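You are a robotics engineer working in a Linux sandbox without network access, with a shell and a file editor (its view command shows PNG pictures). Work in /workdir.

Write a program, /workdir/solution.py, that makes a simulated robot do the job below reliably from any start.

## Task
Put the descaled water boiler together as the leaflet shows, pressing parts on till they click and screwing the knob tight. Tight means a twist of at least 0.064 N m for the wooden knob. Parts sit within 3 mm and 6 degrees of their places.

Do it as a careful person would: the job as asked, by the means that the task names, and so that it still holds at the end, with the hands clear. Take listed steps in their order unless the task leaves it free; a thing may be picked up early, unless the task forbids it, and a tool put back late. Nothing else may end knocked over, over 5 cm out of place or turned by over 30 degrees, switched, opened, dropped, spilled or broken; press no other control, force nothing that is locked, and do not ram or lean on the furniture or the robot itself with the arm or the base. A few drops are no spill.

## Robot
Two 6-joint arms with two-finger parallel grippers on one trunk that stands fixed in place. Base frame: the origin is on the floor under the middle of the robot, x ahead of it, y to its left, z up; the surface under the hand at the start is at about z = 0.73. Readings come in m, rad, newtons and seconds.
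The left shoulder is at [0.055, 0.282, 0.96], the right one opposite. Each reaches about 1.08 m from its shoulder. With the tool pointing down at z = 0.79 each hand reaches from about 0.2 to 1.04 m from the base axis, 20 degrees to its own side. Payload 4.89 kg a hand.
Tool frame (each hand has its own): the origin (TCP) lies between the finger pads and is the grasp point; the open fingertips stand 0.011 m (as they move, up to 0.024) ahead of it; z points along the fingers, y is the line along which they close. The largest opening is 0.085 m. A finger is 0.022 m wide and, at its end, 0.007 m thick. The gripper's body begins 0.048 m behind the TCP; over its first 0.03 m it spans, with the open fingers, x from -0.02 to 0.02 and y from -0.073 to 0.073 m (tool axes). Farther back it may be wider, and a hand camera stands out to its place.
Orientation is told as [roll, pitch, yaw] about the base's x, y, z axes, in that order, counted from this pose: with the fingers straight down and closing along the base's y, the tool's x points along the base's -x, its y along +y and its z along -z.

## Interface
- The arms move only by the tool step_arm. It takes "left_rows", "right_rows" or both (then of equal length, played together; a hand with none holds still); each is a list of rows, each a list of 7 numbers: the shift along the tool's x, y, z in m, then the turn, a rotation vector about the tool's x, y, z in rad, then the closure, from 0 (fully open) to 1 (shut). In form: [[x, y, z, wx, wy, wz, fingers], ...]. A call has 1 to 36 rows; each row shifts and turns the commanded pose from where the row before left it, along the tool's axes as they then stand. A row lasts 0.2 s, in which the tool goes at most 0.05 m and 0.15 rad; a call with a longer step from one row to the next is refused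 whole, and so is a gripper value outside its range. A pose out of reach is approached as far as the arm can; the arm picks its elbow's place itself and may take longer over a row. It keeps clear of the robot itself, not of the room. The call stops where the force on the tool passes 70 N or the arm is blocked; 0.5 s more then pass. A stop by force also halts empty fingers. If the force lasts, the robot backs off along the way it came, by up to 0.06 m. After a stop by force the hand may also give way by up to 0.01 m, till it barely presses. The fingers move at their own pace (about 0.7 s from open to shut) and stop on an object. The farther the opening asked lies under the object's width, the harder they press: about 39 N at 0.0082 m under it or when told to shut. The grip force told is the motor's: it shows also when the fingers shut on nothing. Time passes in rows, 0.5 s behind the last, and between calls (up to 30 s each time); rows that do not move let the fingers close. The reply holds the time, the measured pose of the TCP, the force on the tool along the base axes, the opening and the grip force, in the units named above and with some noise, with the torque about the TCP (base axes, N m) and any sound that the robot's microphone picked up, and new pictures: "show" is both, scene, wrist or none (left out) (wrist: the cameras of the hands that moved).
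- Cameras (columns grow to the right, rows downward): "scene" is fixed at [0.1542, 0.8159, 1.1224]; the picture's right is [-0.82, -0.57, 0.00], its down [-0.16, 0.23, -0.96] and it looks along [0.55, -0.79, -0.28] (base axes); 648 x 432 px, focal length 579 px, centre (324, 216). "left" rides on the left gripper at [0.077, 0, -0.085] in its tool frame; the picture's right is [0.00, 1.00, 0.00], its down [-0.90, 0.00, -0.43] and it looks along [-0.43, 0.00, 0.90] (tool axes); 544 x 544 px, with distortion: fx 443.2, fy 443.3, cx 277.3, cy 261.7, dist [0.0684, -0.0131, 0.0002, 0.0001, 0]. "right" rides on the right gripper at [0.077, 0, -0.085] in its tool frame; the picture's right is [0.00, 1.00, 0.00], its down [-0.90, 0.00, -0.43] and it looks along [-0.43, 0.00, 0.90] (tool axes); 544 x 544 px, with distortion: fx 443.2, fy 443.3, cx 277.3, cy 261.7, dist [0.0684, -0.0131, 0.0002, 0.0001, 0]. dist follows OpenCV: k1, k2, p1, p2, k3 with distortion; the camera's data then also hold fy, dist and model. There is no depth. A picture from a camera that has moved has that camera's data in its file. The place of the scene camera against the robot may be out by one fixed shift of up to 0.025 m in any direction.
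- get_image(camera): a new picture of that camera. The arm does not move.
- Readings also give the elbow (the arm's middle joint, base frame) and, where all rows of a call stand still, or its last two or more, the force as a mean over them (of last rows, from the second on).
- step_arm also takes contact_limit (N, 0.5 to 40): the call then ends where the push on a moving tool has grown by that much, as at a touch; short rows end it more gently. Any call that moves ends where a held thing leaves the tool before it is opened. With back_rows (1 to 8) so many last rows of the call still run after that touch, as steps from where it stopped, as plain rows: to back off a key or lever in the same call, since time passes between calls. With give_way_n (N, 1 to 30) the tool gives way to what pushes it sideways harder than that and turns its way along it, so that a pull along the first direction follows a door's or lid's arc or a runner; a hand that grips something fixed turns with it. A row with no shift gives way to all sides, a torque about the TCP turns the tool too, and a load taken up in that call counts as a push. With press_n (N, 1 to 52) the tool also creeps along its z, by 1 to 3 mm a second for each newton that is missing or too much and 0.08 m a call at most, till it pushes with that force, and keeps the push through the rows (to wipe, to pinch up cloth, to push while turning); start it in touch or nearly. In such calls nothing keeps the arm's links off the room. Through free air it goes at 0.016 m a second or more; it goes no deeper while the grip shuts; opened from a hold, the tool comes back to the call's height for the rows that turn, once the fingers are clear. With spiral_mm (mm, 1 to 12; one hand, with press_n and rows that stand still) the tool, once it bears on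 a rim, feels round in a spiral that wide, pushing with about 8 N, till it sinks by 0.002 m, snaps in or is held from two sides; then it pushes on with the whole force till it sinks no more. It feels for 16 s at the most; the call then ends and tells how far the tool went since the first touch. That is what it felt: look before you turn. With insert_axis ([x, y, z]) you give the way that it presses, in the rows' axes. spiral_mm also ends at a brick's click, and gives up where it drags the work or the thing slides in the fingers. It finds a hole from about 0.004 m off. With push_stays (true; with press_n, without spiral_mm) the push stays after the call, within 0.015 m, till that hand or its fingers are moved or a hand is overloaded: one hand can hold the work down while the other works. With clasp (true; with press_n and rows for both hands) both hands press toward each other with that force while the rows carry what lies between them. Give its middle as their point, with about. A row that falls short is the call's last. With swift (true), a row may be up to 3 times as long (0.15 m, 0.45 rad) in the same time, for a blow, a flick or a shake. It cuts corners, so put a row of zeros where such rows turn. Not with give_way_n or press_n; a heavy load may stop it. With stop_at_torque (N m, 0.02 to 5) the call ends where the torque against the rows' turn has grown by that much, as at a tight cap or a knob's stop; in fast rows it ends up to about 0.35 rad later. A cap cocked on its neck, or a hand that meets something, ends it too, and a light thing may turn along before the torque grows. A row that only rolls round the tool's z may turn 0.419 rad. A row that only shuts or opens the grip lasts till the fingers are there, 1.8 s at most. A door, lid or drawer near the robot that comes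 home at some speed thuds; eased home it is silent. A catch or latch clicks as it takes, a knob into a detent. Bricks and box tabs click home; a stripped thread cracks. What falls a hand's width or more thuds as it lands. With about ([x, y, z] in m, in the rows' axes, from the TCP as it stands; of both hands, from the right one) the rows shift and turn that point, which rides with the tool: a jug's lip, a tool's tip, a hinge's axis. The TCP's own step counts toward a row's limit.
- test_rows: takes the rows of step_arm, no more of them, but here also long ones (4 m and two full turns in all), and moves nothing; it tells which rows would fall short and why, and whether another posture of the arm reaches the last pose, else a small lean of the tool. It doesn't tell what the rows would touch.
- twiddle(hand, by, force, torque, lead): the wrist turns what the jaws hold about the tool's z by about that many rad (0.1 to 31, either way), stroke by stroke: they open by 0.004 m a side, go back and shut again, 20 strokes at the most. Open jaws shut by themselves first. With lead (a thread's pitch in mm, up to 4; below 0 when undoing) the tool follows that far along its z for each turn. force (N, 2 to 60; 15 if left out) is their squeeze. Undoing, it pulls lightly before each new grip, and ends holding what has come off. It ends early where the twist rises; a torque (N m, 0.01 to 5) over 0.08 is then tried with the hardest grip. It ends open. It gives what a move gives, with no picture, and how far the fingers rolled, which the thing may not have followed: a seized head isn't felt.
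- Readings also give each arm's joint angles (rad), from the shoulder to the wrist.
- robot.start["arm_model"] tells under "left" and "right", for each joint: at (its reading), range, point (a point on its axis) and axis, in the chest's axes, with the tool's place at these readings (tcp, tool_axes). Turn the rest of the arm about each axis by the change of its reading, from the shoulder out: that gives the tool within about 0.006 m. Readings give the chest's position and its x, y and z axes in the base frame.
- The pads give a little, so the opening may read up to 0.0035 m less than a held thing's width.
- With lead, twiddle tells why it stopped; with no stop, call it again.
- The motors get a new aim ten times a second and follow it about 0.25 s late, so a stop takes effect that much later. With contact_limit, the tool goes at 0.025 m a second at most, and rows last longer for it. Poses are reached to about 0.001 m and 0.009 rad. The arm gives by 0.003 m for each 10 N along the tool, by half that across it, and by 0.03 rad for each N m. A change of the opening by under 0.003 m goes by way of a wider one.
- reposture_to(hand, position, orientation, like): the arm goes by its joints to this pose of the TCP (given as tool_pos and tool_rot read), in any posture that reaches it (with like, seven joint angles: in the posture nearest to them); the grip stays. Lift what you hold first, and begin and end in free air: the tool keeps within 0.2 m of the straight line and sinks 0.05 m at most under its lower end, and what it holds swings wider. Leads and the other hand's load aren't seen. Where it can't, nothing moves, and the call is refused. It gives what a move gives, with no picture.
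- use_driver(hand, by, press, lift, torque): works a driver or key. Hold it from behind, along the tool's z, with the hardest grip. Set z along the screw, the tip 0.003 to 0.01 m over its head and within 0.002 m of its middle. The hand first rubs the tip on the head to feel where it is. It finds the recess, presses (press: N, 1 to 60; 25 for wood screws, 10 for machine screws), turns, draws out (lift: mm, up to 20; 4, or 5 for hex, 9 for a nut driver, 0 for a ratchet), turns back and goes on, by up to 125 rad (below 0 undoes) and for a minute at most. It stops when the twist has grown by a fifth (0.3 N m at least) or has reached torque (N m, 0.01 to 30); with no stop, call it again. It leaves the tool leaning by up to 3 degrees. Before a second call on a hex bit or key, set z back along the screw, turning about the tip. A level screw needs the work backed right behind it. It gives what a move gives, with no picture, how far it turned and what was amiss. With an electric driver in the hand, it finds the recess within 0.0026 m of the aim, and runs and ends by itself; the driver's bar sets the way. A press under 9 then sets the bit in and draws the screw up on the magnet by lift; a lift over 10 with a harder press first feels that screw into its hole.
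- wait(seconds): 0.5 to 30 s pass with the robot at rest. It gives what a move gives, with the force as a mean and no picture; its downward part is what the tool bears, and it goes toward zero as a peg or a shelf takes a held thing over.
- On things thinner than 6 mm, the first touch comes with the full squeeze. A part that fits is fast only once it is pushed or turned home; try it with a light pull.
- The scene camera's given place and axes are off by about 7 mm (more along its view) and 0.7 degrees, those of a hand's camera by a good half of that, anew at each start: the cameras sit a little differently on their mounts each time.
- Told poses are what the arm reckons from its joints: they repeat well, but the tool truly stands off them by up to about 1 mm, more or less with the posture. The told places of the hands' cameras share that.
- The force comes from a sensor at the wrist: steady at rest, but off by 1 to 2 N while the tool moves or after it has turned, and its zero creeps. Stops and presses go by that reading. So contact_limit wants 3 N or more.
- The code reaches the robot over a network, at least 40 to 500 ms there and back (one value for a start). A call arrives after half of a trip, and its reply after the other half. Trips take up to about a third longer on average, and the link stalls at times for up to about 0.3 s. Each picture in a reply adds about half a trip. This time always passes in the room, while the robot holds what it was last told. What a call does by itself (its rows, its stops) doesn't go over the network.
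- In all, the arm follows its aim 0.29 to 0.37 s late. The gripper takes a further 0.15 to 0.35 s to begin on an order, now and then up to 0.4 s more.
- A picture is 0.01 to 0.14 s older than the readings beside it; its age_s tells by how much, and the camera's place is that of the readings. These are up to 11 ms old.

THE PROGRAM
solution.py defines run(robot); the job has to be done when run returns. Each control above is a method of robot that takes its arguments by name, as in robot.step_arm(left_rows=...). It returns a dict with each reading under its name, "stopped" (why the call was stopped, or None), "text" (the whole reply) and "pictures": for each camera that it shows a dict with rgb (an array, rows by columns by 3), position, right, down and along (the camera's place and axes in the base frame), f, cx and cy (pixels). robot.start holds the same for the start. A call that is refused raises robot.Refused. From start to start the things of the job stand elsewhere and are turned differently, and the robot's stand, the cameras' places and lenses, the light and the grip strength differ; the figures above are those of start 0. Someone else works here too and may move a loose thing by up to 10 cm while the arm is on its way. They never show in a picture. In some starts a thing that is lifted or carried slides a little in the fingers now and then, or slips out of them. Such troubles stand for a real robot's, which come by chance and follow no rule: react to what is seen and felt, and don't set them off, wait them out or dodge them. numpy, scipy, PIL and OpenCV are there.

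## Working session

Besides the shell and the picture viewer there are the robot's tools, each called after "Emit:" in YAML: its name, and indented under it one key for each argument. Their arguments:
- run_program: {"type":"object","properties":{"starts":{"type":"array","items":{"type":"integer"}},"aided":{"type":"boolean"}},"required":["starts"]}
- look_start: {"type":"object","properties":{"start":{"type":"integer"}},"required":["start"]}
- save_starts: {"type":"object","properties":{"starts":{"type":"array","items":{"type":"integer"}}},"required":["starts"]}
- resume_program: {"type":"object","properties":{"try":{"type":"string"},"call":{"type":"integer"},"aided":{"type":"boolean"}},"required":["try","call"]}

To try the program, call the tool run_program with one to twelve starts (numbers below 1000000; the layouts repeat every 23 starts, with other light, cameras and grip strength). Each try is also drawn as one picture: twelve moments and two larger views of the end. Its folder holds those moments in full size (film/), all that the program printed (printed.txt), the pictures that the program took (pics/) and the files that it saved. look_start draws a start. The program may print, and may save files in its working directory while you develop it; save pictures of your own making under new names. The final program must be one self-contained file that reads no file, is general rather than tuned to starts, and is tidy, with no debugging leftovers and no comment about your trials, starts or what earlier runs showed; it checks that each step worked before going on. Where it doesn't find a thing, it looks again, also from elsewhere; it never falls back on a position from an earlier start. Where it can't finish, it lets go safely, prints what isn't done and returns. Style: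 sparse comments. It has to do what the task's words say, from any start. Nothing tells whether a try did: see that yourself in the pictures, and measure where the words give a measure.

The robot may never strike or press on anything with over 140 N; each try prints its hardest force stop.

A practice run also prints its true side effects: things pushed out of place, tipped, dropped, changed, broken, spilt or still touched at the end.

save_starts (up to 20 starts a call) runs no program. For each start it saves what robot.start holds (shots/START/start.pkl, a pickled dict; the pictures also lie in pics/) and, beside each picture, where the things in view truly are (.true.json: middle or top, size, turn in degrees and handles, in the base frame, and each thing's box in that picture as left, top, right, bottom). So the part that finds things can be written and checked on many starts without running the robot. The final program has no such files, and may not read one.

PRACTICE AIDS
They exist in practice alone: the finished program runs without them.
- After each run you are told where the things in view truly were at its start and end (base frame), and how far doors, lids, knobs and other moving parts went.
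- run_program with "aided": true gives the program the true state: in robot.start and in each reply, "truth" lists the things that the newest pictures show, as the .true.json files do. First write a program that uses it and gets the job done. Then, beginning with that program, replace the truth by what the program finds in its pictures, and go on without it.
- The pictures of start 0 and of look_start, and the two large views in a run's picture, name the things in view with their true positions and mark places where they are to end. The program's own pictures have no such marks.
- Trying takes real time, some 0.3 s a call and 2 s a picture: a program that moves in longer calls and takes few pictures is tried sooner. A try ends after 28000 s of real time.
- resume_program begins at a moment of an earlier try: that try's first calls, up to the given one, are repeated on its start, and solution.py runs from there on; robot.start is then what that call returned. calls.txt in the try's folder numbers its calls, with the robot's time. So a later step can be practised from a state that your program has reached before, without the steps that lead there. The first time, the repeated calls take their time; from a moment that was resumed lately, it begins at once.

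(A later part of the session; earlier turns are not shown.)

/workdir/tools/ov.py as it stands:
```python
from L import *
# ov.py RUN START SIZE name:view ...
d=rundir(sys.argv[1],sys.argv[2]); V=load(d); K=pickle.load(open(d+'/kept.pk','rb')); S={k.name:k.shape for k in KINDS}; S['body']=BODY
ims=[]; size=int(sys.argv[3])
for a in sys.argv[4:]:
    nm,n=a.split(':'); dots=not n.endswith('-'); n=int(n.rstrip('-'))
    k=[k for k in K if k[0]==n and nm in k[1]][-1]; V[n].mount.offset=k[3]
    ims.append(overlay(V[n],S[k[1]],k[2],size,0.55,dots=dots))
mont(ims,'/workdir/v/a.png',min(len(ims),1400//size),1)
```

Emit:
run_program:
  starts: [113,114,115,116,117,118]
  aided: true

```text
start 113: the program ran to its end; ended at 938 s after 415 calls; force stops 0; side effects: none; picture: runs/030_start113/film.png
truly, at the start (base frame, m): water boiler body middle [0.812, 0.144, 0.8], turned -80.0 degrees; scale filter middle [0.812, 0.306, 0.742], turned 62.0 degrees; steam tube middle [0.69, 0.317, 0.789], turned -91.0 degrees; water boiler handle middle [0.748, -0.077, 0.75], turned -84.0 degrees; switch cover middle [0.797, -0.23, 0.747], turned 76.0 degrees; lamp lens middle [0.779, -0.192, 0.748], turned -4.0 degrees; water boiler lid middle [0.867, 0.521, 0.756], turned 102.0 degrees; wooden knob middle [0.712, 0.459, 0.749], turned -141.0 degrees; boiler handle board middle [0.769, -0.127, 0.738], turned -84.0 degrees; boiler lid board middle [0.761, 0.406, 0.744], turned -91.0 degrees
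truly, at the end (base frame, m): water boiler body middle [0.723, 0.147, 0.8], turned -138.0 degrees; scale filter middle [0.747, 0.168, 0.825], turned -138.0 degrees; steam tube middle [0.701, 0.128, 0.805], turned 131.0 degrees; water boiler handle middle [0.649, 0.081, 0.807], turned -138.0 degrees; switch cover middle [0.644, 0.077, 0.872], turned 41.0 degrees; lamp lens middle [0.662, 0.094, 0.877], turned -9.0 degrees; water boiler lid middle [0.867, 0.521, 0.756], turned 102.0 degrees; wooden knob middle [0.712, 0.459, 0.749], turned -141.0 degrees
truly, parts that move: kettle lid turns from 0 (shut) to 82 (open) degrees: -0 at the start, -0 to -0 on the way, -0 at the end
trying again: the scale filter was let go 0.145 off
trying again: the steam tube was let go 0.126 off
trying again: the handle was let go 0.031 off
trying again: the switch cover was let go 0.032 off
trying again: the lamp lens was let go 0.009 off
fitted 5 pics 165 cpu 303

start 114: the program ran to its end; ended at 3357 s after 1201 calls; force stops 0; side effects: kt rocker on the floor; kt lens on the floor; picture: runs/030_start114/film.png
truly, at the start (base frame, m): water boiler body middle [0.741, 0.011, 0.8], turned 169.0 degrees; scale filter middle [0.755, 0.126, 0.742], turned 169.0 degrees; steam tube middle [0.639, 0.171, 0.789], turned -91.0 degrees; water boiler handle middle [0.708, -0.24, 0.75], turned -96.0 degrees; switch cover middle [0.723, -0.461, 0.738], turned -7.0 degrees; lamp lens middle [0.579, -0.386, 0.748], turned 66.0 degrees; water boiler lid middle [0.852, 0.283, 0.756], turned 18.0 degrees; wooden knob middle [0.87, 0.127, 0.745], turned 99.0 degrees; boiler handle board middle [0.718, -0.293, 0.738], turned -96.0 degrees; boiler lid board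 middle [0.71, 0.259, 0.744], turned -91.0 degrees; cup middle [0.964, -0.167, 0.767], turned -86.0 degrees; kettle lid middle [1.09, -0.356, 0.924], turned to -0.0 degrees (shut 0.0, open 82.0); saucer middle [0.963, -0.15, 0.741], turned -90.0 degrees
truly, at the end (base frame, m): water boiler body middle [0.665, 0.023, 0.8], turned -149.0 degrees; water boiler handle middle [0.58, -0.028, 0.807], turned -149.0 degrees; lamp lens middle [0.38, 0.348, 0.007], turned 119.0 degrees; water boiler lid middle [0.852, 0.283, 0.756], turned 18.0 degrees; wooden knob middle [0.87, 0.127, 0.745], turned 99.0 degrees
truly, parts that move: kettle lid turns from 0 (shut) to 82 (open) degrees: -0 at the start, -0 to -0 on the way, -0 at the end
trying again: the scale filter was let go 0.151 off
trying again: the steam tube was let go 0.108 off
trying again: there is no way to take the steam tube
trying again: there is no way to take the steam tube
trying again: the steam tube has moved
trying again: the handle was let go 0.023 off
trying again: the switch cover was let go 0.004 off
trying again: there is no way to take the switch cover
trying again: there is no way to take the switch cover
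trying again: there is no way to take the switch cover
LOST switch cover the switch cover is not to be found
trying again: the lamp lens was let go 0.000 off
trying again: the lamp lens slipped out of the fingers
LOST lamp lens the lamp lens is not to be found
fitted 3 pics 607 cpu 1993

start 115: the program ran to its end; ended at 1097 s after 501 calls; force stops 0; side effects: none; picture: runs/030_start115/film.png
truly, at the start (base frame, m): water boiler body middle [0.633, 0.011, 0.8], turned -88.0 degrees; scale filter middle [0.487, 0.128, 0.742], turned 81.0 degrees; steam tube middle [0.522, 0.21, 0.789], turned -91.0 degrees; water boiler handle middle [0.577, -0.187, 0.75], turned -91.0 degrees; switch cover middle [0.617, -0.373, 0.747], turned 101.0 degrees; lamp lens middle [0.693, -0.347, 0.748], turned -142.0 degrees; water boiler lid middle [0.689, 0.342, 0.756], turned -67.0 degrees; wooden knob middle [0.57, 0.35, 0.749], turned -152.0 degrees; boiler handle board middle [0.591, -0.239, 0.738], turned -91.0 degrees; boiler lid board middle [0.594, 0.298, 0.744], turned -91.0 degrees; cup middle [0.864, -0.117, 0.767], turned -86.0 degrees; saucer middle [0.863, -0.1, 0.741], turned -90.0 degrees; kettle lid middle [0.99, -0.305, 0.924], turned to -0.0 degrees (shut 0.0, open 82.0); silver sachet middle [0.837, 0.048, 0.733]
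truly, at the end (base frame, m): water boiler body middle [0.633, 0.012, 0.8], turned -88.0 degrees; steam tube middle [0.634, -0.016, 0.805], turned -156.0 degrees; water boiler handle middle [0.636, -0.086, 0.807], turned -89.0 degrees; switch cover middle [0.636, -0.092, 0.872], turned 92.0 degrees; lamp lens middle [0.869, -0.065, 0.742], turned 107.0 degrees; water boiler lid middle [0.689, 0.342, 0.756], turned -67.0 degrees; wooden knob middle [0.57, 0.35, 0.749], turned -152.0 degrees
truly, parts that move: kettle lid turns from 0 (shut) to 82 (open) degrees: -0 at the start, -0 to -0 on the way, -0 at the end; kettle switch turns from 0 (shut) to 14 (open) degrees: 0 at the start, 0 to 0 on the way, 0 at the end
trying again: the scale filter was let go 0.159 off
trying again: the steam tube was let go 0.156 off
trying again: the handle was let go 0.051 off
trying again: the switch cover was let go 0.009 off
trying again: the lamp lens was let go 0.001 off
LOST lamp lens the lamp lens is not to be found
fitted 4 pics 226 cpu 428

start 116: the program ran to its end; ended at 1747 s after 671 calls; force stops 0; side effects: none; picture: runs/030_start116/film.png
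truly, at the start (base frame, m): water boiler body middle [0.654, 0.031, 0.8], turned -94.0 degrees; scale filter middle [0.6, 0.22, 0.742], turned 104.0 degrees; steam tube middle [0.533, 0.206, 0.789], turned -89.0 degrees; water boiler handle middle [0.587, -0.19, 0.75], turned -89.0 degrees; switch cover middle [0.477, -0.376, 0.747], turned 77.0 degrees; lamp lens middle [0.692, -0.214, 0.748], turned -58.0 degrees; water boiler lid middle [0.701, 0.371, 0.756], turned -99.0 degrees; wooden knob middle [0.569, 0.352, 0.749], turned 146.0 degrees; boiler handle board middle [0.604, -0.242, 0.738], turned -89.0 degrees; boiler lid board middle [0.602, 0.297, 0.744], turned -89.0 degrees; cup middle [0.864, -0.117, 0.767], turned -86.0 degrees; saucer middle [0.863, -0.1, 0.741], turned -90.0 degrees
truly, at the end (base frame, m): water boiler body middle [0.654, 0.032, 0.8], turned -93.0 degrees; scale filter middle [0.656, 0.064, 0.825], turned -93.0 degrees; water boiler handle middle [0.649, -0.067, 0.807], turned -93.0 degrees; switch cover middle [0.649, -0.073, 0.872], turned -93.0 degrees; lamp lens middle [0.654, -0.051, 0.877], turned 77.0 degrees; water boiler lid middle [0.701, 0.371, 0.756], turned -99.0 degrees; wooden knob middle [0.569, 0.352, 0.749], turned 146.0 degrees
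truly, parts that move: kettle switch turns from 0 (shut) to 14 (open) degrees: 0 at the start, 0 to 0 on the way, 0 at the end; kettle lid turns from 0 (shut) to 82 (open) degrees: -0 at the start, -0 to -0 on the way, -0 at the end
trying again: the scale filter was let go 0.146 off
trying again: the steam tube was let go 0.129 off
trying again: the handle was let go 0.094 off
trying again: the switch cover was let go 0.021 off
trying again: the switch cover did not go home
trying again: the lamp lens was let go 0.002 off
fitted 5 pics 306 cpu 793

start 117: the program ran to its end; ended at 3204 s after 1220 calls; force stops 0; side effects: none; picture: runs/030_start117/film.png
truly, at the start (base frame, m): water boiler body middle [0.743, 0.103, 0.8], turned 87.0 degrees; scale filter middle [0.631, 0.52, 0.737], turned 135.0 degrees; steam tube middle [0.63, 0.278, 0.789], turned -80.0 degrees; water boiler handle middle [0.65, -0.104, 0.75], turned -89.0 degrees; switch cover middle [0.777, -0.109, 0.747], turned 48.0 degrees; lamp lens middle [0.798, -0.27, 0.748], turned -3.0 degrees; water boiler lid middle [0.795, 0.453, 0.756], turned 26.0 degrees; wooden knob middle [0.691, 0.341, 0.749], turned -58.0 degrees; boiler lid board middle [0.683, 0.379, 0.744], turned -80.0 degrees; boiler handle board middle [0.666, -0.155, 0.738], turned -89.0 degrees; water boiler leaflet middle [1.046, 0.356, 0.863], turned -83.0 degrees; silver sachet middle [0.887, 0.148, 0.733]
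truly, at the end (base frame, m): water boiler body middle [0.648, 0.154, 0.8], turned 172.0 degrees; scale filter middle [0.68, 0.149, 0.825], turned 172.0 degrees; water boiler handle middle [0.55, 0.167, 0.807], turned 175.0 degrees; switch cover middle [0.545, 0.167, 0.872], turned -5.0 degrees; lamp lens middle [0.574, 0.165, 0.872], turned 47.0 degrees; water boiler lid middle [0.795, 0.453, 0.756], turned 26.0 degrees; wooden knob middle [0.688, 0.344, 0.749], turned -64.0 degrees
truly, parts that move: kettle switch turns from 0 (shut) to 14 (open) degrees: 0 at the start, 0 to 0 on the way, 0 at the end; kettle lid turns from 0 (shut) to 82 (open) degrees: -0 at the start, -0 to -0 on the way, -0 at the end
trying again: the scale filter was let go 0.124 off
trying again: the steam tube was let go 0.147 off
trying again: the steam tube does not go in
trying again: the steam tube does not go in
trying again: the steam tube does not go in
trying again: the steam tube does not go in
trying again: the steam tube did not go home
trying again: the steam tube did not go home
trying again: the steam tube did not go home
trying again: the steam tube did not go home
trying again: the steam tube did not go home
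trying again: the steam tube did not go home
trying again: the steam tube did not go home
LOST steam tube too many tries
trying again: the handle was let go 0.030 off
trying again: the switch cover was let go 0.033 off
solution.py:1807: UserWarning: Gimbal lock detected. Setting third angle to zero since it is not possible to uniquely determine all angles.
  plan, aboard = self.plan(kind), self.aboard(kind)
trying again: the lamp lens was let go 0.002 off
trying again: the lamp lens did not go home
trying again: the lamp lens did not go home
fitted 4 pics 469 cpu 833

start 118: the program ran to its end; ended at 1066 s after 449 calls; force stops 0; side effects: none; picture: runs/030_start118/film.png
truly, at the start (base frame, m): water boiler body middle [0.738, 0.115, 0.8], turned -111.0 degrees; scale filter middle [0.638, 0.252, 0.739], turned 52.0 degrees; steam tube middle [0.66, 0.314, 0.789], turned -99.0 degrees; water boiler handle middle [0.71, -0.103, 0.75], turned -93.0 degrees; switch cover middle [0.557, -0.177, 0.738], turned 79.0 degrees; lamp lens middle [0.618, -0.235, 0.748], turned 144.0 degrees; water boiler lid middle [0.765, 0.3, 0.756], turned 50.0 degrees; wooden knob middle [0.686, 0.45, 0.749], turned 29.0 degrees; boiler handle board middle [0.723, -0.156, 0.738], turned -93.0 degrees; boiler lid board middle [0.743, 0.391, 0.744], turned -99.0 degrees
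truly, at the end (base frame, m): water boiler body middle [0.739, 0.116, 0.8], turned -112.0 degrees; scale filter middle [0.751, 0.146, 0.825], turned -112.0 degrees; steam tube middle [0.728, 0.09, 0.805], turned 89.0 degrees; water boiler handle middle [0.702, 0.025, 0.807], turned -112.0 degrees; switch cover middle [0.7, 0.019, 0.872], turned 68.0 degrees; lamp lens middle [0.711, 0.047, 0.872], turned 71.0 degrees; water boiler lid middle [0.765, 0.3, 0.756], turned 50.0 degrees; wooden knob middle [0.686, 0.45, 0.749], turned 29.0 degrees
truly, parts that move: kettle lid turns from 0 (shut) to 82 (open) degrees: -0 at the start, -0 to -0 on the way, -0 at the end
trying again: the scale filter was let go 0.135 off
trying again: the steam tube was let go 0.170 off
trying again: the handle was let go 0.019 off
trying again: the switch cover was let go 0.000 off
trying again: the lamp lens was let go 0.002 off
fitted 5 pics 179 cpu 264
```

```bash
cd /workdir; f(){ W=165 ./lg 30 $1 | sed -n "/FORCED $3/,\$p" | grep -v " boards \| body \| twi" | sed 's/ \[[-0-9. ]*\] \[[-0-9. ]*\] TRUTH/ TR/; s/array//g' | head -$2; echo; }; f 113 9 lamp; f 116 9 lamp; f 116 14 switch; f 114 14 switch; f 117 36 steam
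```

```text
849 FORCED lamp lens 0.009
849 TROUBLE the lamp lens was let go 0.009 off
924 close lamp lens 162 [(0.54, -0.0), (0.48, 0.0)] 1 TR [ 0.1 -0.4  0.7] tilt 90.0/91
924 direct lamp lens inf
924 detour inf None
924 plan None
928 sits 164 0.17 [-0.   0.   3.5] TRUTH [ 5.7  3.4 -1.5] tilt 0.0/91

1662 FORCED lamp lens 0.002
1662 TROUBLE the lamp lens was let go 0.002 off
1733 close lamp lens 303 [(0.56, -0.0), (0.54, -0.1)] 1 TR [-0.6  0.2  0.5] tilt 90.0/91
1733 direct lamp lens inf
1733 detour inf None
1733 plan None
1737 sits 305 0.2 [-0.  -0.1  4.1] TRUTH [-4.   8.6 -0.9] tilt 0.1/91

586 FORCED switch cover 0.021
586 TROUBLE the switch cover was let go 0.021 off
665 close switch cover 130 [(0.38, 0.0), (0.37, -0.0)] 1 TR [-13.8  36.8  -5.4] tilt 90.0/175
688 close switch cover 132 [(0.41, 1.0), (0.41, 0.0)] 1 [0.8395 0.0549 0.7263] 1.5 TRUTH [-15.5  38.9  -8.3] tilt 0.0/175
709 close switch cover 134 [(0.42, 0.0), (0.41, 1.0)] 1 TR [-9.2 38.1 -6.8] tilt 90.0/175
737 close switch cover 136 [(0.66, 0.9), (0.61, 0.9)] 0.0 TR [-210.1  -88.1  114.8] tilt 26.1/175
760 close switch cover 138 [(0.18, 1.0), (0.16, 1.0)] 0.0 TR [  84.7 -159.1   -4.8] tilt 6.9/175
845 close switch cover 158 [(0.37, -1.0), (0.32, 1.0)] 0.21 TR [-14.4   1.8  -3.7] tilt 180.0/175
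882 close switch cover 160 [(0.37, -1.0), (0.34, 1.0)] 0.2 TR [-14.3   2.2  -3. ] tilt 180.0/175
908 close switch cover 162 [(0.62, 1.0), (0.61, 1.0)] 1 TR [ 1.2  0.2 -5.9] tilt 4.2/175
908 direct switch cover 2.87
908 plan ('left', ([-0. , -3.8, 32.1]), ([ 0.  ,  0.26, -0.97]), ([ 0.33, -0.01, -0.94]), ([-0.94,  0.02, -0.33]))
917 hover 164 0.35 [-0.2 -0.2]
925 in hand 165 0.48 TR [  1.4   0.3 -10.5] tilt 0.2/177

1081 FORCED switch cover 0.004
1081 TROUBLE the switch cover was let go 0.004 off
1156 close switch cover 227 [(0.28, -0.0), (0.26, -0.0)] 1 TR [2184.8 -680.1  726.3] tilt 90.0/90
1179 close switch cover 229 [(0.22, 0.0), (0.21, 0.0)] 0.73 TR [2229.5 -822.7  726.2] tilt 90.0/90
1197 close switch cover 231 [(0.27, -0.0), (0.26, 0.0)] 1 TR [2233.3 -627.9  724.9] tilt 90.0/90
1234 close switch cover 233 [(0.44, 1.0), (0.41, 0.9)] 0.17 TR [1814.5 -638.6  858.8] tilt 12.1/90
1257 close switch cover 235 [(0.3, 1.0), (0.29, 1.0)] 0.24 [ 0.5219 -0.0224  0.7296] 90.2 TRUTH [1767.9 -621.4  725.9] tilt 0.0/90
1338 close switch cover 255 [(0.5, 1.0), (0.49, 1.0)] 0.08 TR [1811.3 -633.7  858.3] tilt 12.3/90
1362 close switch cover 257 [(0.24, -0.0), (0.22, -0.0)] 0.32 TR [1947.2 -582.3  865.2] tilt 90.0/90
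1454 close switch cover 277 [(0.42, 0.1), (0.41, 0.1)] 1 TR [2206.1 -205.   725.6] tilt 85.5/90
1454 direct switch cover inf
1454 detour inf None
1454 plan None
1454 awkward 0.06

396 FORCED steam tube 0.147
396 TROUBLE the steam tube was let go 0.147 off
472 close steam tube 81 [(0.35, 1.0), (0.35, -0.1)] 1 TR [ 1.8 -6.3 -2.9] tilt 2.7/10
488 close steam tube 83 [(0.39, -0.1), (0.36, -0.1)] 1 TR [ -0.2  -8.8 -45.5] tilt 95.0/10
508 close steam tube 85 [(0.17, 0.0), (0.16, -0.0)] 0.04 TR [  81.3 -224.7  -38.4] tilt 90.0/10
535 close steam tube 87 [(0.19, 1.0), (0.16, 1.0)] 1 TR [ -40.1 -103.9   35.7] tilt 1.2/10
619 close steam tube 107 [(0.39, 1.0), (0.38, 1.0)] 1 TR [  2.1 -10.   -3.5] tilt 10.4/10
631 close steam tube 109 [(0.53, 1.0), (0.5, 1.0)] 0.97 [0.6484 0.1733 0.7306] 0.0 TRUTH [ 4.4 -7.7  0.1] tilt 0.0/10
631 direct steam tube inf
631 detour 3.55 [0.565  0.4639 0.738 ] 30.0
631 plan ('left', ([ 14.5,   0. , 113.4]), ([-0.26,  0.  , -0.97]), ([ 0.  , -0.26, -0.97]), ([ 0.  , -0.97,  0.26]))
639 hover 111 0.31 [0.1 0.2]
648 in hand 112 0.45 TR [-5.  -5.5  0.1] tilt 0.3/9
665 close steam tube 113 [(0.43, -0.0), (0.4, 0.0)] 1 TR [20.2 33.4  1.4] tilt 90.0/90
674 close steam tube 115 [(0.78, -0.0), (0.73, 0.0)] 1 TR [0.1 0.1 1.1] tilt 90.0/90
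674 direct steam tube inf
674 detour 3.0 [0.7    0.2589 0.738 ] 180.0
674 plan ('left', ([ 14.6,   0. , 105.2]), ([-0.5 ,  0.  , -0.87]), ([-0.45, -0.74, -0.5 ]), ([-0.26, -0.43,  0.87]))
682 hover 117 0.7 [0.  0.2]
693 in hand 118 0.76 TR [ 0.7 -0.5  1.3] tilt 0.7/180
708 close steam tube 119 [(0.7, 1.0), (0.63, 1.0)] 1 [0.6999 0.2591 0.7386] -0.0 TRUTH [-0.1  0.1  1.1] tilt 0.0/180
708 direct steam tube 0.4
708 plan ('left', ([  0.,   0., 109.]), ([ 0.,  0., -1.]), ([ 0.,  0., -1.]), ([-1.,  0., -0.]))
715 hover 121 0.63 [-0.4  0.2]
724 in hand 122 0.68 TR [ 0.6 -0.1  1.1] tilt 0.4/180
730 in hand 123 0.31 TR [-0.3 -0.4  0.6] tilt 0.3/180
738 probe [0. 0.] [0.3 0.2 1.2] short 1.0 
740 push 8 -0.2 
743 push 20 -0.2 
748 push 38 -4.3 
753 in hand 124 0.59 TR [ 1.   0.4 -3.5] tilt 0.2/178
758 aside 125 0.52 TR [ 0.2  1.1 -1.7] tilt 0.8/178
765 in hand 126 0.36 TR [ 1.4  1.3 -1.5] tilt 0.2/179
772 probe [0. 0.] [-0.9 -0.1 11.8] short 1.0 
776 probe [1.2 0. ] [ 1.4 -0.3 11.6] short 1.0 
782 probe [0.6 1. ] [1.1 1.1 1.4] short 1.0 
```

```bash
cd /workdir && for s in 113 114 115 116 118; do W=200 ./lg 30 $s | sed -n "/FORCED steam/,/close handle/p" | grep "close steam\|in hand" | sed 's/ \[[-0-9. ]*\] \[[-0-9. ]*\] TRUTH/ TR/' | tail -6 | cut -c1-130 | grep -v "in hand.*/[0-9]$"; echo; done; ./py tools/ov.py 30 117 340 tube:115- tube:116- tube:119- tube:120- tube:121- $(./lg 30 117 | grep -m1 "close steam" | awk '{print "tube:"$5"- tube:"$5+1"- tube:"$5+2"-"}')
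```

```text
436 close steam tube 79 [(0.78, 1.0), (0.73, 1.0)] 1 [0.7064 0.2454 0.7308] 0.1 TRUTH [ 0.4 -0.6  1.3] tilt 0.0/0

814 close steam tube 168 [(0.43, 0.0), (0.42, 0.0)] 0.89 TR [  2.3 -26.  -50.5] tilt 90.0/16
823 close steam tube 170 [(0.6, 1.0), (0.41, 1.0)] 1 TR [-0.3 -0.3  0.7] tilt 16.1/16
862 close steam tube 174 [(0.86, 1.0), (0.8, 1.0)] 1 [ 0.6037 -0.2805  0.7383] -0.0 TRUTH [-0.3  0.5  0.8] tilt 0.0/0

401 close steam tube 80 [(0.79, 1.0), (0.73, 1.0)] 1 [0.5882 0.1283 0.7301] 0.0 TRUTH [-0.8  0.3  0.6] tilt 0.0/0

337 close steam tube 72 [(0.86, 1.0), (0.81, 1.0)] 1 [0.6131 0.1111 0.7301] 0.1 TRUTH [ 0.1  0.1 -0.4] tilt 0.0/0

384 close steam tube 76 [(0.79, 1.0), (0.74, 1.0)] 1 [0.6957 0.2548 0.7385] 0.0 TRUTH [-0.3 -0.2  1. ] tilt 0.0/0
```

View /workdir/v/a.png

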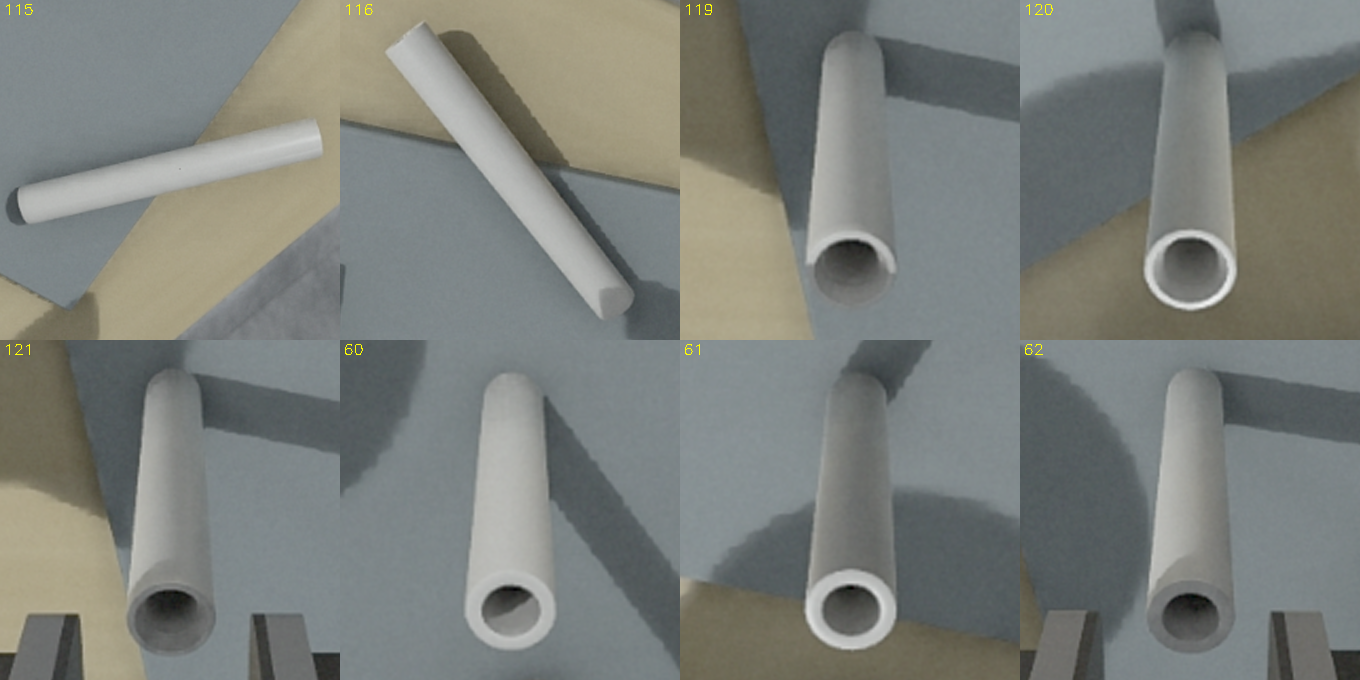

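```bash
cd /workdir && wc -l src/*.py && cat src/j_job.py
```

```text
   93 src/a_base.py
  172 src/b_shape.py
  143 src/c_parts.py
  125 src/d_view.py
  276 src/e_fit.py
  141 src/f_hand.py
   87 src/g_room.py
  170 src/h_grip.py
  252 src/i_bench.py
  410 src/j_job.py
 1869 total


# ---------------------------------------------------------------- the job

HOPS = [r * MM * level(2 * np.pi * i / n) for r, n in ((0, 1), (1.2, 6), (2.4, 10)) for i in range(n)]
TIGHT = 0.095


class Job(Bench):
    def snapped(self):
        return any(hand.sounds.rfind("snap") > hand.sounds.rfind("pop") for hand in self.hands)

    def awkwardness(self, body, ground):
        """How unhandy this place of the body is for the parts that are still to go on."""
        handle = apply(body, HANDLE.shape.corners)
        outline = apply(body, self.whole(BULK).corners)
        cost = 12 * ground.intrusion(handle)
        for kind, T in self.loose.items():
            bulk = np.vstack([outline, handle]) if KINDS.index(kind) > KINDS.index(HANDLE) else outline
            cost += 80 * max(0.045 - outside(bulk, apply(T, kind.shape.corners)).min(), 0)
            if kind is HANDLE:
                up = np.sign(T[2, 1]) * Y
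                tools = [pose((0.128, 0.013 * up[1], 0.09), frame(-up - Z, -up[1] * X))]
            else:
                top, lean = apply(kind.seat, kind.press) + 0.01 * Z, rot(-35 * DEG * Y * (kind is FILTER))
                tools = [pose(top, lean @ rot(Z * a) @ DOWN) for a in (0, np.pi)]
            cost += min(6, *(strain(hand.arm, body @ tool, ground) + 1.5 * (hand is not self.handiest(T[:3, 3]))
                             for hand in self.hands for tool in tools))
        return cost

    def arrange(self, effort):
        """Slides and turns the body to a handier place if that gains more than the effort."""
        ground = Ground(self.boards + self.parts(), self.far)
        limit = self.awkwardness(self.body, ground) - effort
        note('awkward', round(limit + effort, 2))  #DEV
        if limit < 1:
            return False
        pts = skin([piece / MM for piece in self.whole(BULK).pieces if piece[:, 2].min() < 0.11], 7) + 3 * MM * Z
        shifts = [0 * Z] + [r * level(a) for r in (0.04, 0.09) for a in np.arange(2, 7) * np.pi / 4]
        ways = []
        for shift, turn in itertools.product(shifts, np.arange(-6, 7) * np.pi / 6):
            way = [shifted(self.body, t * shift) @ pose(R=rot(Z * t * turn)) for t in np.linspace(0, 1, 25)]
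            if outside(self.table, way[-1][:3, 3]) < -0.1 and all(ground.room(apply(T, pts), ground.near) > 0 for T in way[2:]):
                cost = self.awkwardness(way[-1], ground) + 0.2 * abs(turn) + 6 * norm(shift)
                if cost < limit:
                    ways.append((-cost, (cost, way)))
        if LID in self.fitted:
            width, pinches = 0.0278, [pose(0.176 * Z, rot(Z * a) @ DOWN) for a in np.arange(8) * np.pi / 4]
        else:
            width, pinches = 0.004, [pose(0.0525 * level(a * DEG) + 0.149 * Z, frame(-Z, s * level(a * DEG)))
                                     for a in (-100, -65, 65, 100) for s in (-1, 1)]
        moves = []
        for (cost, way), hand, pinch in itertools.product(best(ways, 6), self.hands, pinches):
            tools = np.array(way) @ pinch
            cost += max(strain(hand.arm, tool, ground) for tool in tools[::6])
            if cost < np.inf and abs(np.diff(hand.arm.joints(tools)[:, 5])).max() < 1:
                moves.append((-cost, (hand, tools)))
        for hand, tools in best(moves):
            note('arrange', hand.side, show(self.body), show(tools[-1] @ inv(tools[0]) @ self.body))  #DEV
            self.shift_body(hand, tools, width)
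        return bool(moves)

    def shift_body(self, hand, tools, width):
        hand.opening, before = width + 0.02, self.body
        self.go(hand, shifted(tools[0], 0.07 * Z))
        if not self.track_body([hand.look()]) or norm((self.body - before)[:3, 3]) > 5 * MM:
            self.see_body(hand)
            raise Trouble("the body has moved")
        tools = self.body @ inv(before) @ tools
        if hand.move(shifted(tools[0], 0.03 * Z), tools[0], contact_limit=5):
            raise Trouble("the fingers met something at the body")
        hand.fingers(0)
        if abs(hand.gap - width) > 2.5 * MM + 0.05 * width:
            raise Trouble("the fingers missed the body")
        if not hand.move(*(shifted(tool, 0.01 * Z) for tool in tools), step=0.005, turn=0.08, contact_limit=12):
            hand.move(tools[-1], step=0.003)
        moved = hand.T @ inv(tools[0]) @ self.body
        self.body = pose((*moved[:2, 3], TABLE), rot(Z * heading(moved[:3, 0])))
        self.release(hand, Z, 0.02)
        self.see_body(hand)

    def plan(self, kind):
        ground, T = self.ground(kind), self.loose[kind]
        self.snags = []
        if kind is LID and T[2, 2] < 0:
            plan = righting_plan(T, self.hands, ground, ground.open_spots(self.area))
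        else:
            plan = direct_plan(kind, T, self.hands, ground, self.body)
        note('direct', kind.name, round(plan.cost, 2))  #DEV
        if plan.cost > 3:
            detour = detour_plan(kind, T, self.hands, ground, self.body, ground.open_spots(self.area))
            note('detour', round(detour.cost, 2), detour.hand and show(detour.goal))  #DEV
            plan = min(plan, detour, key=lambda p: p.cost)
        note('plan', plan.hand and (plan.hand.side, (plan.grip.hold[:3, 3] / MM).round(1), plan.grip.hold[:3, 2].round(2), plan.grip.tool[:3, 2].round(2), plan.grip.tool[:3, 0].round(2)))  #DEV
        return plan

    def pick(self, kind, hand, grip, score):
        hand.opening = grip.width + PLAY
        self.go(hand, shifted(grip.tool, 0.03 * way_out(grip.tool)))
        view = hand.look()
        T = refine(kind.shape, grip.part, [view], (3, 3, 0.01, 0.01, 0.01, 0.01 if kind.round else 1.5), (8, 5, 3, 2))
        note('hover', view.name, round(support(kind.shape, T, [view], self.boiler()), 2), ((T - grip.part)[:2, 3] / MM).round(1))  #DEV
        keep([view], kind.shape, T)  #DEV
        if support(kind.shape, T, [view], self.boiler()) < 0.5 * score:
            raise Trouble(f"the {kind.name} has moved")
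        tool = T @ grip.hold
        hand.move(shifted(tool, 0.025 * way_out(tool)), tool, contact_limit=5)
        if hand.T[2, 3] - tool[2, 3] > 2.5 * MM:
            self.snags = [(Shape(plain=finger_blocks(hand.gap)[::3]), shifted(hand.T, -0.03 * Z))]
            raise Trouble(f"the fingers met something at the {kind.name}")
        hand.fingers(0)
        if abs(hand.gap - grip.width) > 3.5 * MM:
            raise Trouble(f"the fingers missed the {kind.name}")
        off = inv(hand.T) @ tool
        hand.load = Load(kind, pose(off[:3, 3] * (1, 0, 1), rot(rotvec(off) * Y)) @ inv(grip.hold), grip.width, T)
        del self.loose[kind]
        hand.move(shifted(hand.aim, 0.035 * Z), step=0.012)

    def in_hand(self, hand, watcher):
        """Measures how the part sits in the fingers; the other hand's camera shows its lean better. Gives the view."""
        (shape, before), = hand.carried()
        view, at = watcher.look(), hand.T @ pose((0, 0, finger_tip(hand.gap) - 8 * MM))
        if watcher is not hand:
            view.screens += [(Shape(plain=finger_blocks(hand.gap) + palm_blocks()), hand.T), (shape, before)]
        T = held_pose(shape, before, at, view, self.boiler(), (0,) if watcher is hand else range(-9, 10, 3))
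        D = inv(at) @ T @ inv(before) @ at  #DEV
        note('in hand' if watcher is hand else 'aside', view.name, round(support(shape, T, [view], self.boiler()), 2), (D[:3, 3] / MM).round(1), (rotvec(D) / DEG).round(1), against_truth(hand.load.kind, T))  #DEV
        keep([view], shape, T)  #DEV
        hand.load.held = inv(hand.T) @ T
        return view

    def release(self, hand, away, play=PLAY):
        hand.load = None
        hand.fingers(hand.gap + play)
        hand.move(shifted(hand.aim, 0.035 * away), step=0.012)

    def let_down(self, hand):
        """Lowers a part that leans on the lower finger, then tips that finger out from under it."""
        hand.load = None
        for opening in (0.03, 0.055, WIDE):
            hand.fingers(opening)
        tip = apply(hand.aim, (0, -np.sign(hand.aim[2, 1]) * WIDE / 2, finger_tip(WIDE)))
        steep = turned(hand.aim, 0.7 * swing(hand.aim[:3, 2], -Z), tip)
        back = shifted(steep, -0.025 * unit(hand.aim[:3, 2] * (1, 1, 0)))
        hand.move(steep, back, shifted(back, 0.04 * Z), step=0.006, turn=0.07)

    def put_down(self, hand, goal):
        load = hand.load
        self.go(hand, shifted(goal @ inv(load.held), 0.02 * Z))
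        self.in_hand(hand, hand)
        tool = goal @ inv(load.held)
        hand.move(shifted(tool, 0.012 * Z))
        hand.move(shifted(tool, -0.003 * Z), step=1.2 * MM, contact_limit=3)
        self.loose[load.kind] = goal
        if stacked(hand.T):
            self.let_down(hand)
        else:
            self.release(hand, Z)

    def present(self, hand, seat, doubtful):
        """Brings the part to just above its place, checking the body and the grip on the way."""
        load, kind = hand.load, hand.load.kind
        high, low = max(0.16 - apply(seat, kind.shape.corners)[:, 2].min(), kind.entry + 0.03), kind.entry + 0.011

        def tool(aside, up):
            T = self.body @ shifted(seat, (aside, 0, up)) @ inv(load.held)
            if not hand.arm.reaches(T) or stop_short(kind, seat @ inv(load.held), load.width) > kind.slack + 2 * MM:
                raise Trouble(f"the {kind.name} cannot go on as it is held")
            return T

        def look(watcher, enough):
            return self.track_body([self.in_hand(hand, watcher)], enough)

        for _ in range(3):
            watcher = hand
            self.go(hand, tool(kind.aside, high))
            if kind is HANDLE:
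                self.in_hand(hand, hand)
                there = not hand.move(tool(kind.aside, high), tool(kind.aside, low), contact_limit=4)
                watcher = self.onlooker(hand) if there else hand
                there = there and look(watcher, 0.2 if watcher is hand else 0.4)
            else:
                there = look(hand, 0.42)
                if there and doubtful:
                    self.in_hand(hand, self.onlooker(hand))
            if there and not hand.move(tool(kind.aside, low), tool(0, low), contact_limit=4) and look(watcher, 0.2):
                return
            self.withdraw(hand)
            doubtful |= there
            if not there:
                self.look_round()
        raise Trouble(f"the {kind.name} cannot be brought to its place")

    def withdraw(self, hand):
        """Takes the held part up and off the boiler."""
        kind = hand.load.kind
        self.park(self.other(hand))
        aside, off, up = (inv(self.body @ kind.seat) @ hand.T @ hand.load.held)[:3, 3]
        if np.hypot(aside, off) < 0.04:
            clear = shifted(hand.aim, max(kind.entry + 0.012 - up, 0) * Z)
            hand.move(clear, shifted(clear, max(kind.aside - aside, 0) * self.body[:3, 0]), step=0.006)

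    def insert(self, hand, seat):
        """Feels for the opening in small hops, which do not drag the boiler, and lets the part in."""
        load, kind = hand.load, hand.load.kind
        tool = self.body @ seat @ inv(load.held)
        short = max(stop_short(kind, seat @ inv(load.held), load.width), MM)
        depth, felt = min(8 * MM, kind.entry / 2, kind.entry - short - MM), []

        def height():
            return hand.T[2, 3] - tool[2, 3]

        def inside():
            return height() < max([kind.entry, *felt]) - depth or self.snapped()

        def hop(aside):
            above = shifted(tool, aside + max(hand.aim[2, 3] - tool[2, 3], max([kind.entry, *felt]) + 2.5 * MM) * Z)
            hand.move(shifted(hand.aim, (above - hand.aim)[2, 3] * Z), above, step=2 * MM)
            hand.move(shifted(tool, aside + short * Z), step=0.8 * MM, contact_limit=3 if kind is KNOB else 5)
            note('probe', (aside[:2] / MM).round(1), ((hand.T - tool)[:3, 3] / MM).round(1), 'short', round(short / MM, 1), hand.sounds)  #DEV
            felt.append(height())
            return felt[-1] < felt[0] - 1.5 * MM if kind is KNOB else inside()

        if kind is KNOB:  # the first touch, off the hole, gives the height of the stud's end
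            return any(hop(aside) for aside in [5 * MM * tool[:3, 1], *HOPS])
        for aside in HOPS:
            if hop(aside):
                return True
            if np.ptp(felt) > 1.2 * MM:
                if felt[-1] == min(felt) or not hop(HOPS[np.argmin(felt)]):
                    hand.move(hand.aim, press_n=6, spiral_mm=2, insert_axis=(-hand.aim[2, :3]).tolist())
                    note('spiral', ((hand.T - tool)[:3, 3] / MM).round(1), hand.sounds)  #DEV
                return inside()
        return False

    def secure(self, hand, seat):
        """Makes sure that the part will stay when it is let go."""
        load, kind = hand.load, hand.load.kind
        if kind is FILTER:  # the rails bear on it from both sides
            start, pushes = hand.aim, []
            for side in (-1, 1, 0):
                hand.move(*[start @ pose(side * 2.2 * MM * Y)] * 4, step=1.2 * MM)
                pushes.append(hand.force @ start[:3, 1])
            note('rails', np.round(pushes, 1))  #DEV
            return pushes[0] - pushes[1] > 1.0
        if kind is KNOB:
            room = hand.arm.high[5] - hand.arm.flip[1] * hand.arm.joints(hand.T)[5]
            hand.move(hand.aim @ pose(R=rot(Z * min(room, 2))), press_n=4)
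        elif kind in (TUBE, LID) and stop_short(kind, seat @ inv(load.held), load.width) < 0:
            return self.push(kind, hand, (self.body @ seat @ inv(load.held))[2, 3])
        return True

    def push(self, kind, hand, home):
        """Presses down, harder each time, till the part is in; the tool is then at about the height home."""
        for force in (8, 20, 38):
            if self.snapped() or hand.T[2, 3] < home - 3 * MM:
                break
            hand.move(shifted(hand.aim, (home - hand.aim[2, 3] - (2 + 0.5 * force) * MM) * Z), step=1.2 * MM, contact_limit=force)
            note('push', force, round((hand.T[2, 3] - home) / MM, 1), hand.sounds)  #DEV
            if kind is FILTER and hand.stopped and abs(hand.T[2, 3] - home) < 1.5 * MM:  # it has no catch
                return True
        return self.snapped()

    def come_over(self, kind, top):
        """Brings a hand over a part that stands in its place; gives the hand and its pose at top in the body's frame."""
        ground = self.ground()
        hand, tool = min(((hand, pose(top, rot(Z * a) @ DOWN)) for hand in self.hands for a in (0, np.pi)),
                         key=lambda way: strain(way[0].arm, self.body @ way[1], ground) + norm((way[0].T - self.body)[:3, 3]))
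        hand.opening = 0.04
        self.go(hand, shifted(self.body @ tool, (kind.entry + 0.025) * Z))
        self.check_body(kind, hand)
        return hand, tool

    def check_body(self, kind, hand):
        view = hand.look()
        view.screens.append((kind.shape, self.body @ kind.seat))
        if not self.track_body([view], 0.4):
            self.back_off()
            self.look_round()
            raise Trouble("the body has moved")
        T = refine(kind.shape, self.body @ kind.seat, [view], (0.2, 0.2, 5, 0.5, 0.5, 0.5), (12, 8, 5, 3, 2), self.boiler())  #DEV
        note('sits', view.name, round(support(kind.shape, T, [view], self.boiler()), 2), ((inv(self.body @ kind.seat) @ T)[:3, 3] / MM).round(1), against_truth(kind, T))  #DEV
        keep([view], kind.shape, T, self.boiler())  #DEV

    def press(self, kind):
        """Presses a part home with the shut fingertips."""
        hand, tool = self.come_over(kind, apply(kind.seat, kind.press) + finger_tip(0) * Z)
        tool = self.body @ tool
        hand.fingers(0)
        hand.move(shifted(tool, (kind.entry + 5 * MM) * Z), shifted(tool, 5 * MM * Z), contact_limit=4)
        done = self.push(kind, hand, tool[2, 3])
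        hand.move(shifted(hand.aim, 0.04 * Z))
        return done

    def twist(self, hand):
        """Turns the knob a little further and gives the twist that this takes."""
        hand.fingers(0)
        held = []
        for _ in range(3):
            hand.move(hand.aim @ pose(R=rot(Z * 0.025)), turn=0.025)
            held.append(hand.torque[2])
        free = []
        for _ in range(3):
            hand.fingers(0.04)
            free.append(hand.torque[2])
        note('twist', held, free, hand.sounds)  #DEV
        return np.mean(held) - np.mean(free)

    def screw(self):
        hand, tool = self.come_over(KNOB, (0.172 + finger_tip(0.03)) * Z)
        rolled = 0
        while rolled < 70:
            goal = pose((self.body @ tool)[:3, 3], rot(swing(hand.aim[:3, 2], -Z)) @ hand.aim[:3, :3])
            if hand.move(shifted(goal, (hand.aim - goal)[2, 3] * Z), goal, contact_limit=4):
                break
            hand.read(reply := self.robot.twiddle(hand=hand.side, by=12.5, lead=0.9, force=15, torque=0.08))
            note('twiddle', (hand.T[:3, 3] - self.body[:3, 3]) / MM, hand.stopped, hand.reply.get('fingers rolled'), hand.sounds)  #DEV
            hand.aim, rolled = hand.T, rolled + max(abs(reply["fingers rolled"]), 3)
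            if "nothing" in hand.stopped:
                break
            for _ in range(8 if hand.stopped else 0):
                twist = self.twist(hand)
                if twist > TIGHT:
                    self.release(hand, Z)
                    return True
                if twist < 0.03:
                    break
            self.check_body(KNOB, hand)
        return False

    def put_on(self, hand, seat):
        """Sets the held part into its place and lets go; gives whether it is home already."""
        kind = hand.load.kind
        for doubtful in (False, True):
            self.present(hand, seat, doubtful)
            for each in self.hands:
                each.sounds = ""
            if self.insert(hand, seat) and self.secure(hand, seat):
                self.standing = kind
                self.release(hand, -hand.T[:3, 2])
                return kind is not KNOB and self.snapped()
            self.withdraw(hand)
        raise Trouble(f"the {kind.name} does not go in")

    def fetch(self, kind):
        """Brings a loose part a step nearer to its place; gives whether it is home."""
        score = self.see_part(kind)
        plan, aboard = self.plan(kind), self.aboard(kind)
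        if plan.cost > 4 and not aboard and self.arrange(1 if plan.cost > 12 else 2):
            return False
        if plan.hand is None and not aboard:
            raise Trouble(f"there is no way to take the {kind.name}")
        if plan.hand is None:
            self.standing = kind
            del self.loose[kind]
            return False
        plan.hand.arm.tried.append(plan.grip.tool)
        self.pick(kind, plan.hand, plan.grip, score)
        return (self.put_on if plan.direct else self.put_down)(plan.hand, plan.goal)

    def attempt(self, kind):
        home = self.standing is None and self.fetch(kind)
        if self.standing and not home:
            home = self.screw() if kind is KNOB else self.press(kind)
        placed, self.standing = self.standing, None
        if home:
            self.fitted.append(kind)
            for hand in self.hands:
                hand.arm.tried = []
        elif placed:
            raise Trouble(f"the {kind.name} did not go home")

    def back_off(self):
        """Lays down what is held and lifts the hands."""
        for hand in self.hands:
            if hand.load:
                with contextlib.suppress(Trouble, self.robot.Refused):
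                    self.withdraw(hand)
                    self.put_down(hand, hand.load.origin)
            if hand.T[2, 3] < 0.95 or hand.load:
                self.release(hand, way_out(hand.T))

    def persist(self, step, done, tries):
        for _ in range(tries):
            try:
                step()
                if done():
                    return
            except (Trouble, self.robot.Refused) as trouble:
                print(f"trying again: {trouble}")
                note('TROUBLE', trouble)  #DEV
                self.back_off()
        raise Lost("too many tries")


def run(robot):
    job = Job(robot)
    try:
        job.persist(job.first_look, lambda: True, 3)
        with contextlib.suppress(Lost):
            job.persist(lambda: job.arrange(2), lambda: True, 3)
        for kind in KINDS:
            job.persist(lambda: job.attempt(kind), lambda: kind in job.fitted, 10)
    except Lost as reason:
        print(f"giving up: {reason}; not fitted:", ", ".join(kind.name for kind in KINDS if kind not in job.fitted))
        note('LOST', reason)  #DEV
        job.back_off()
    with contextlib.suppress(Lost):
        job.persist(lambda: job.park(*job.hands), lambda: True, 2)
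    verdict(job)  #DEV
```

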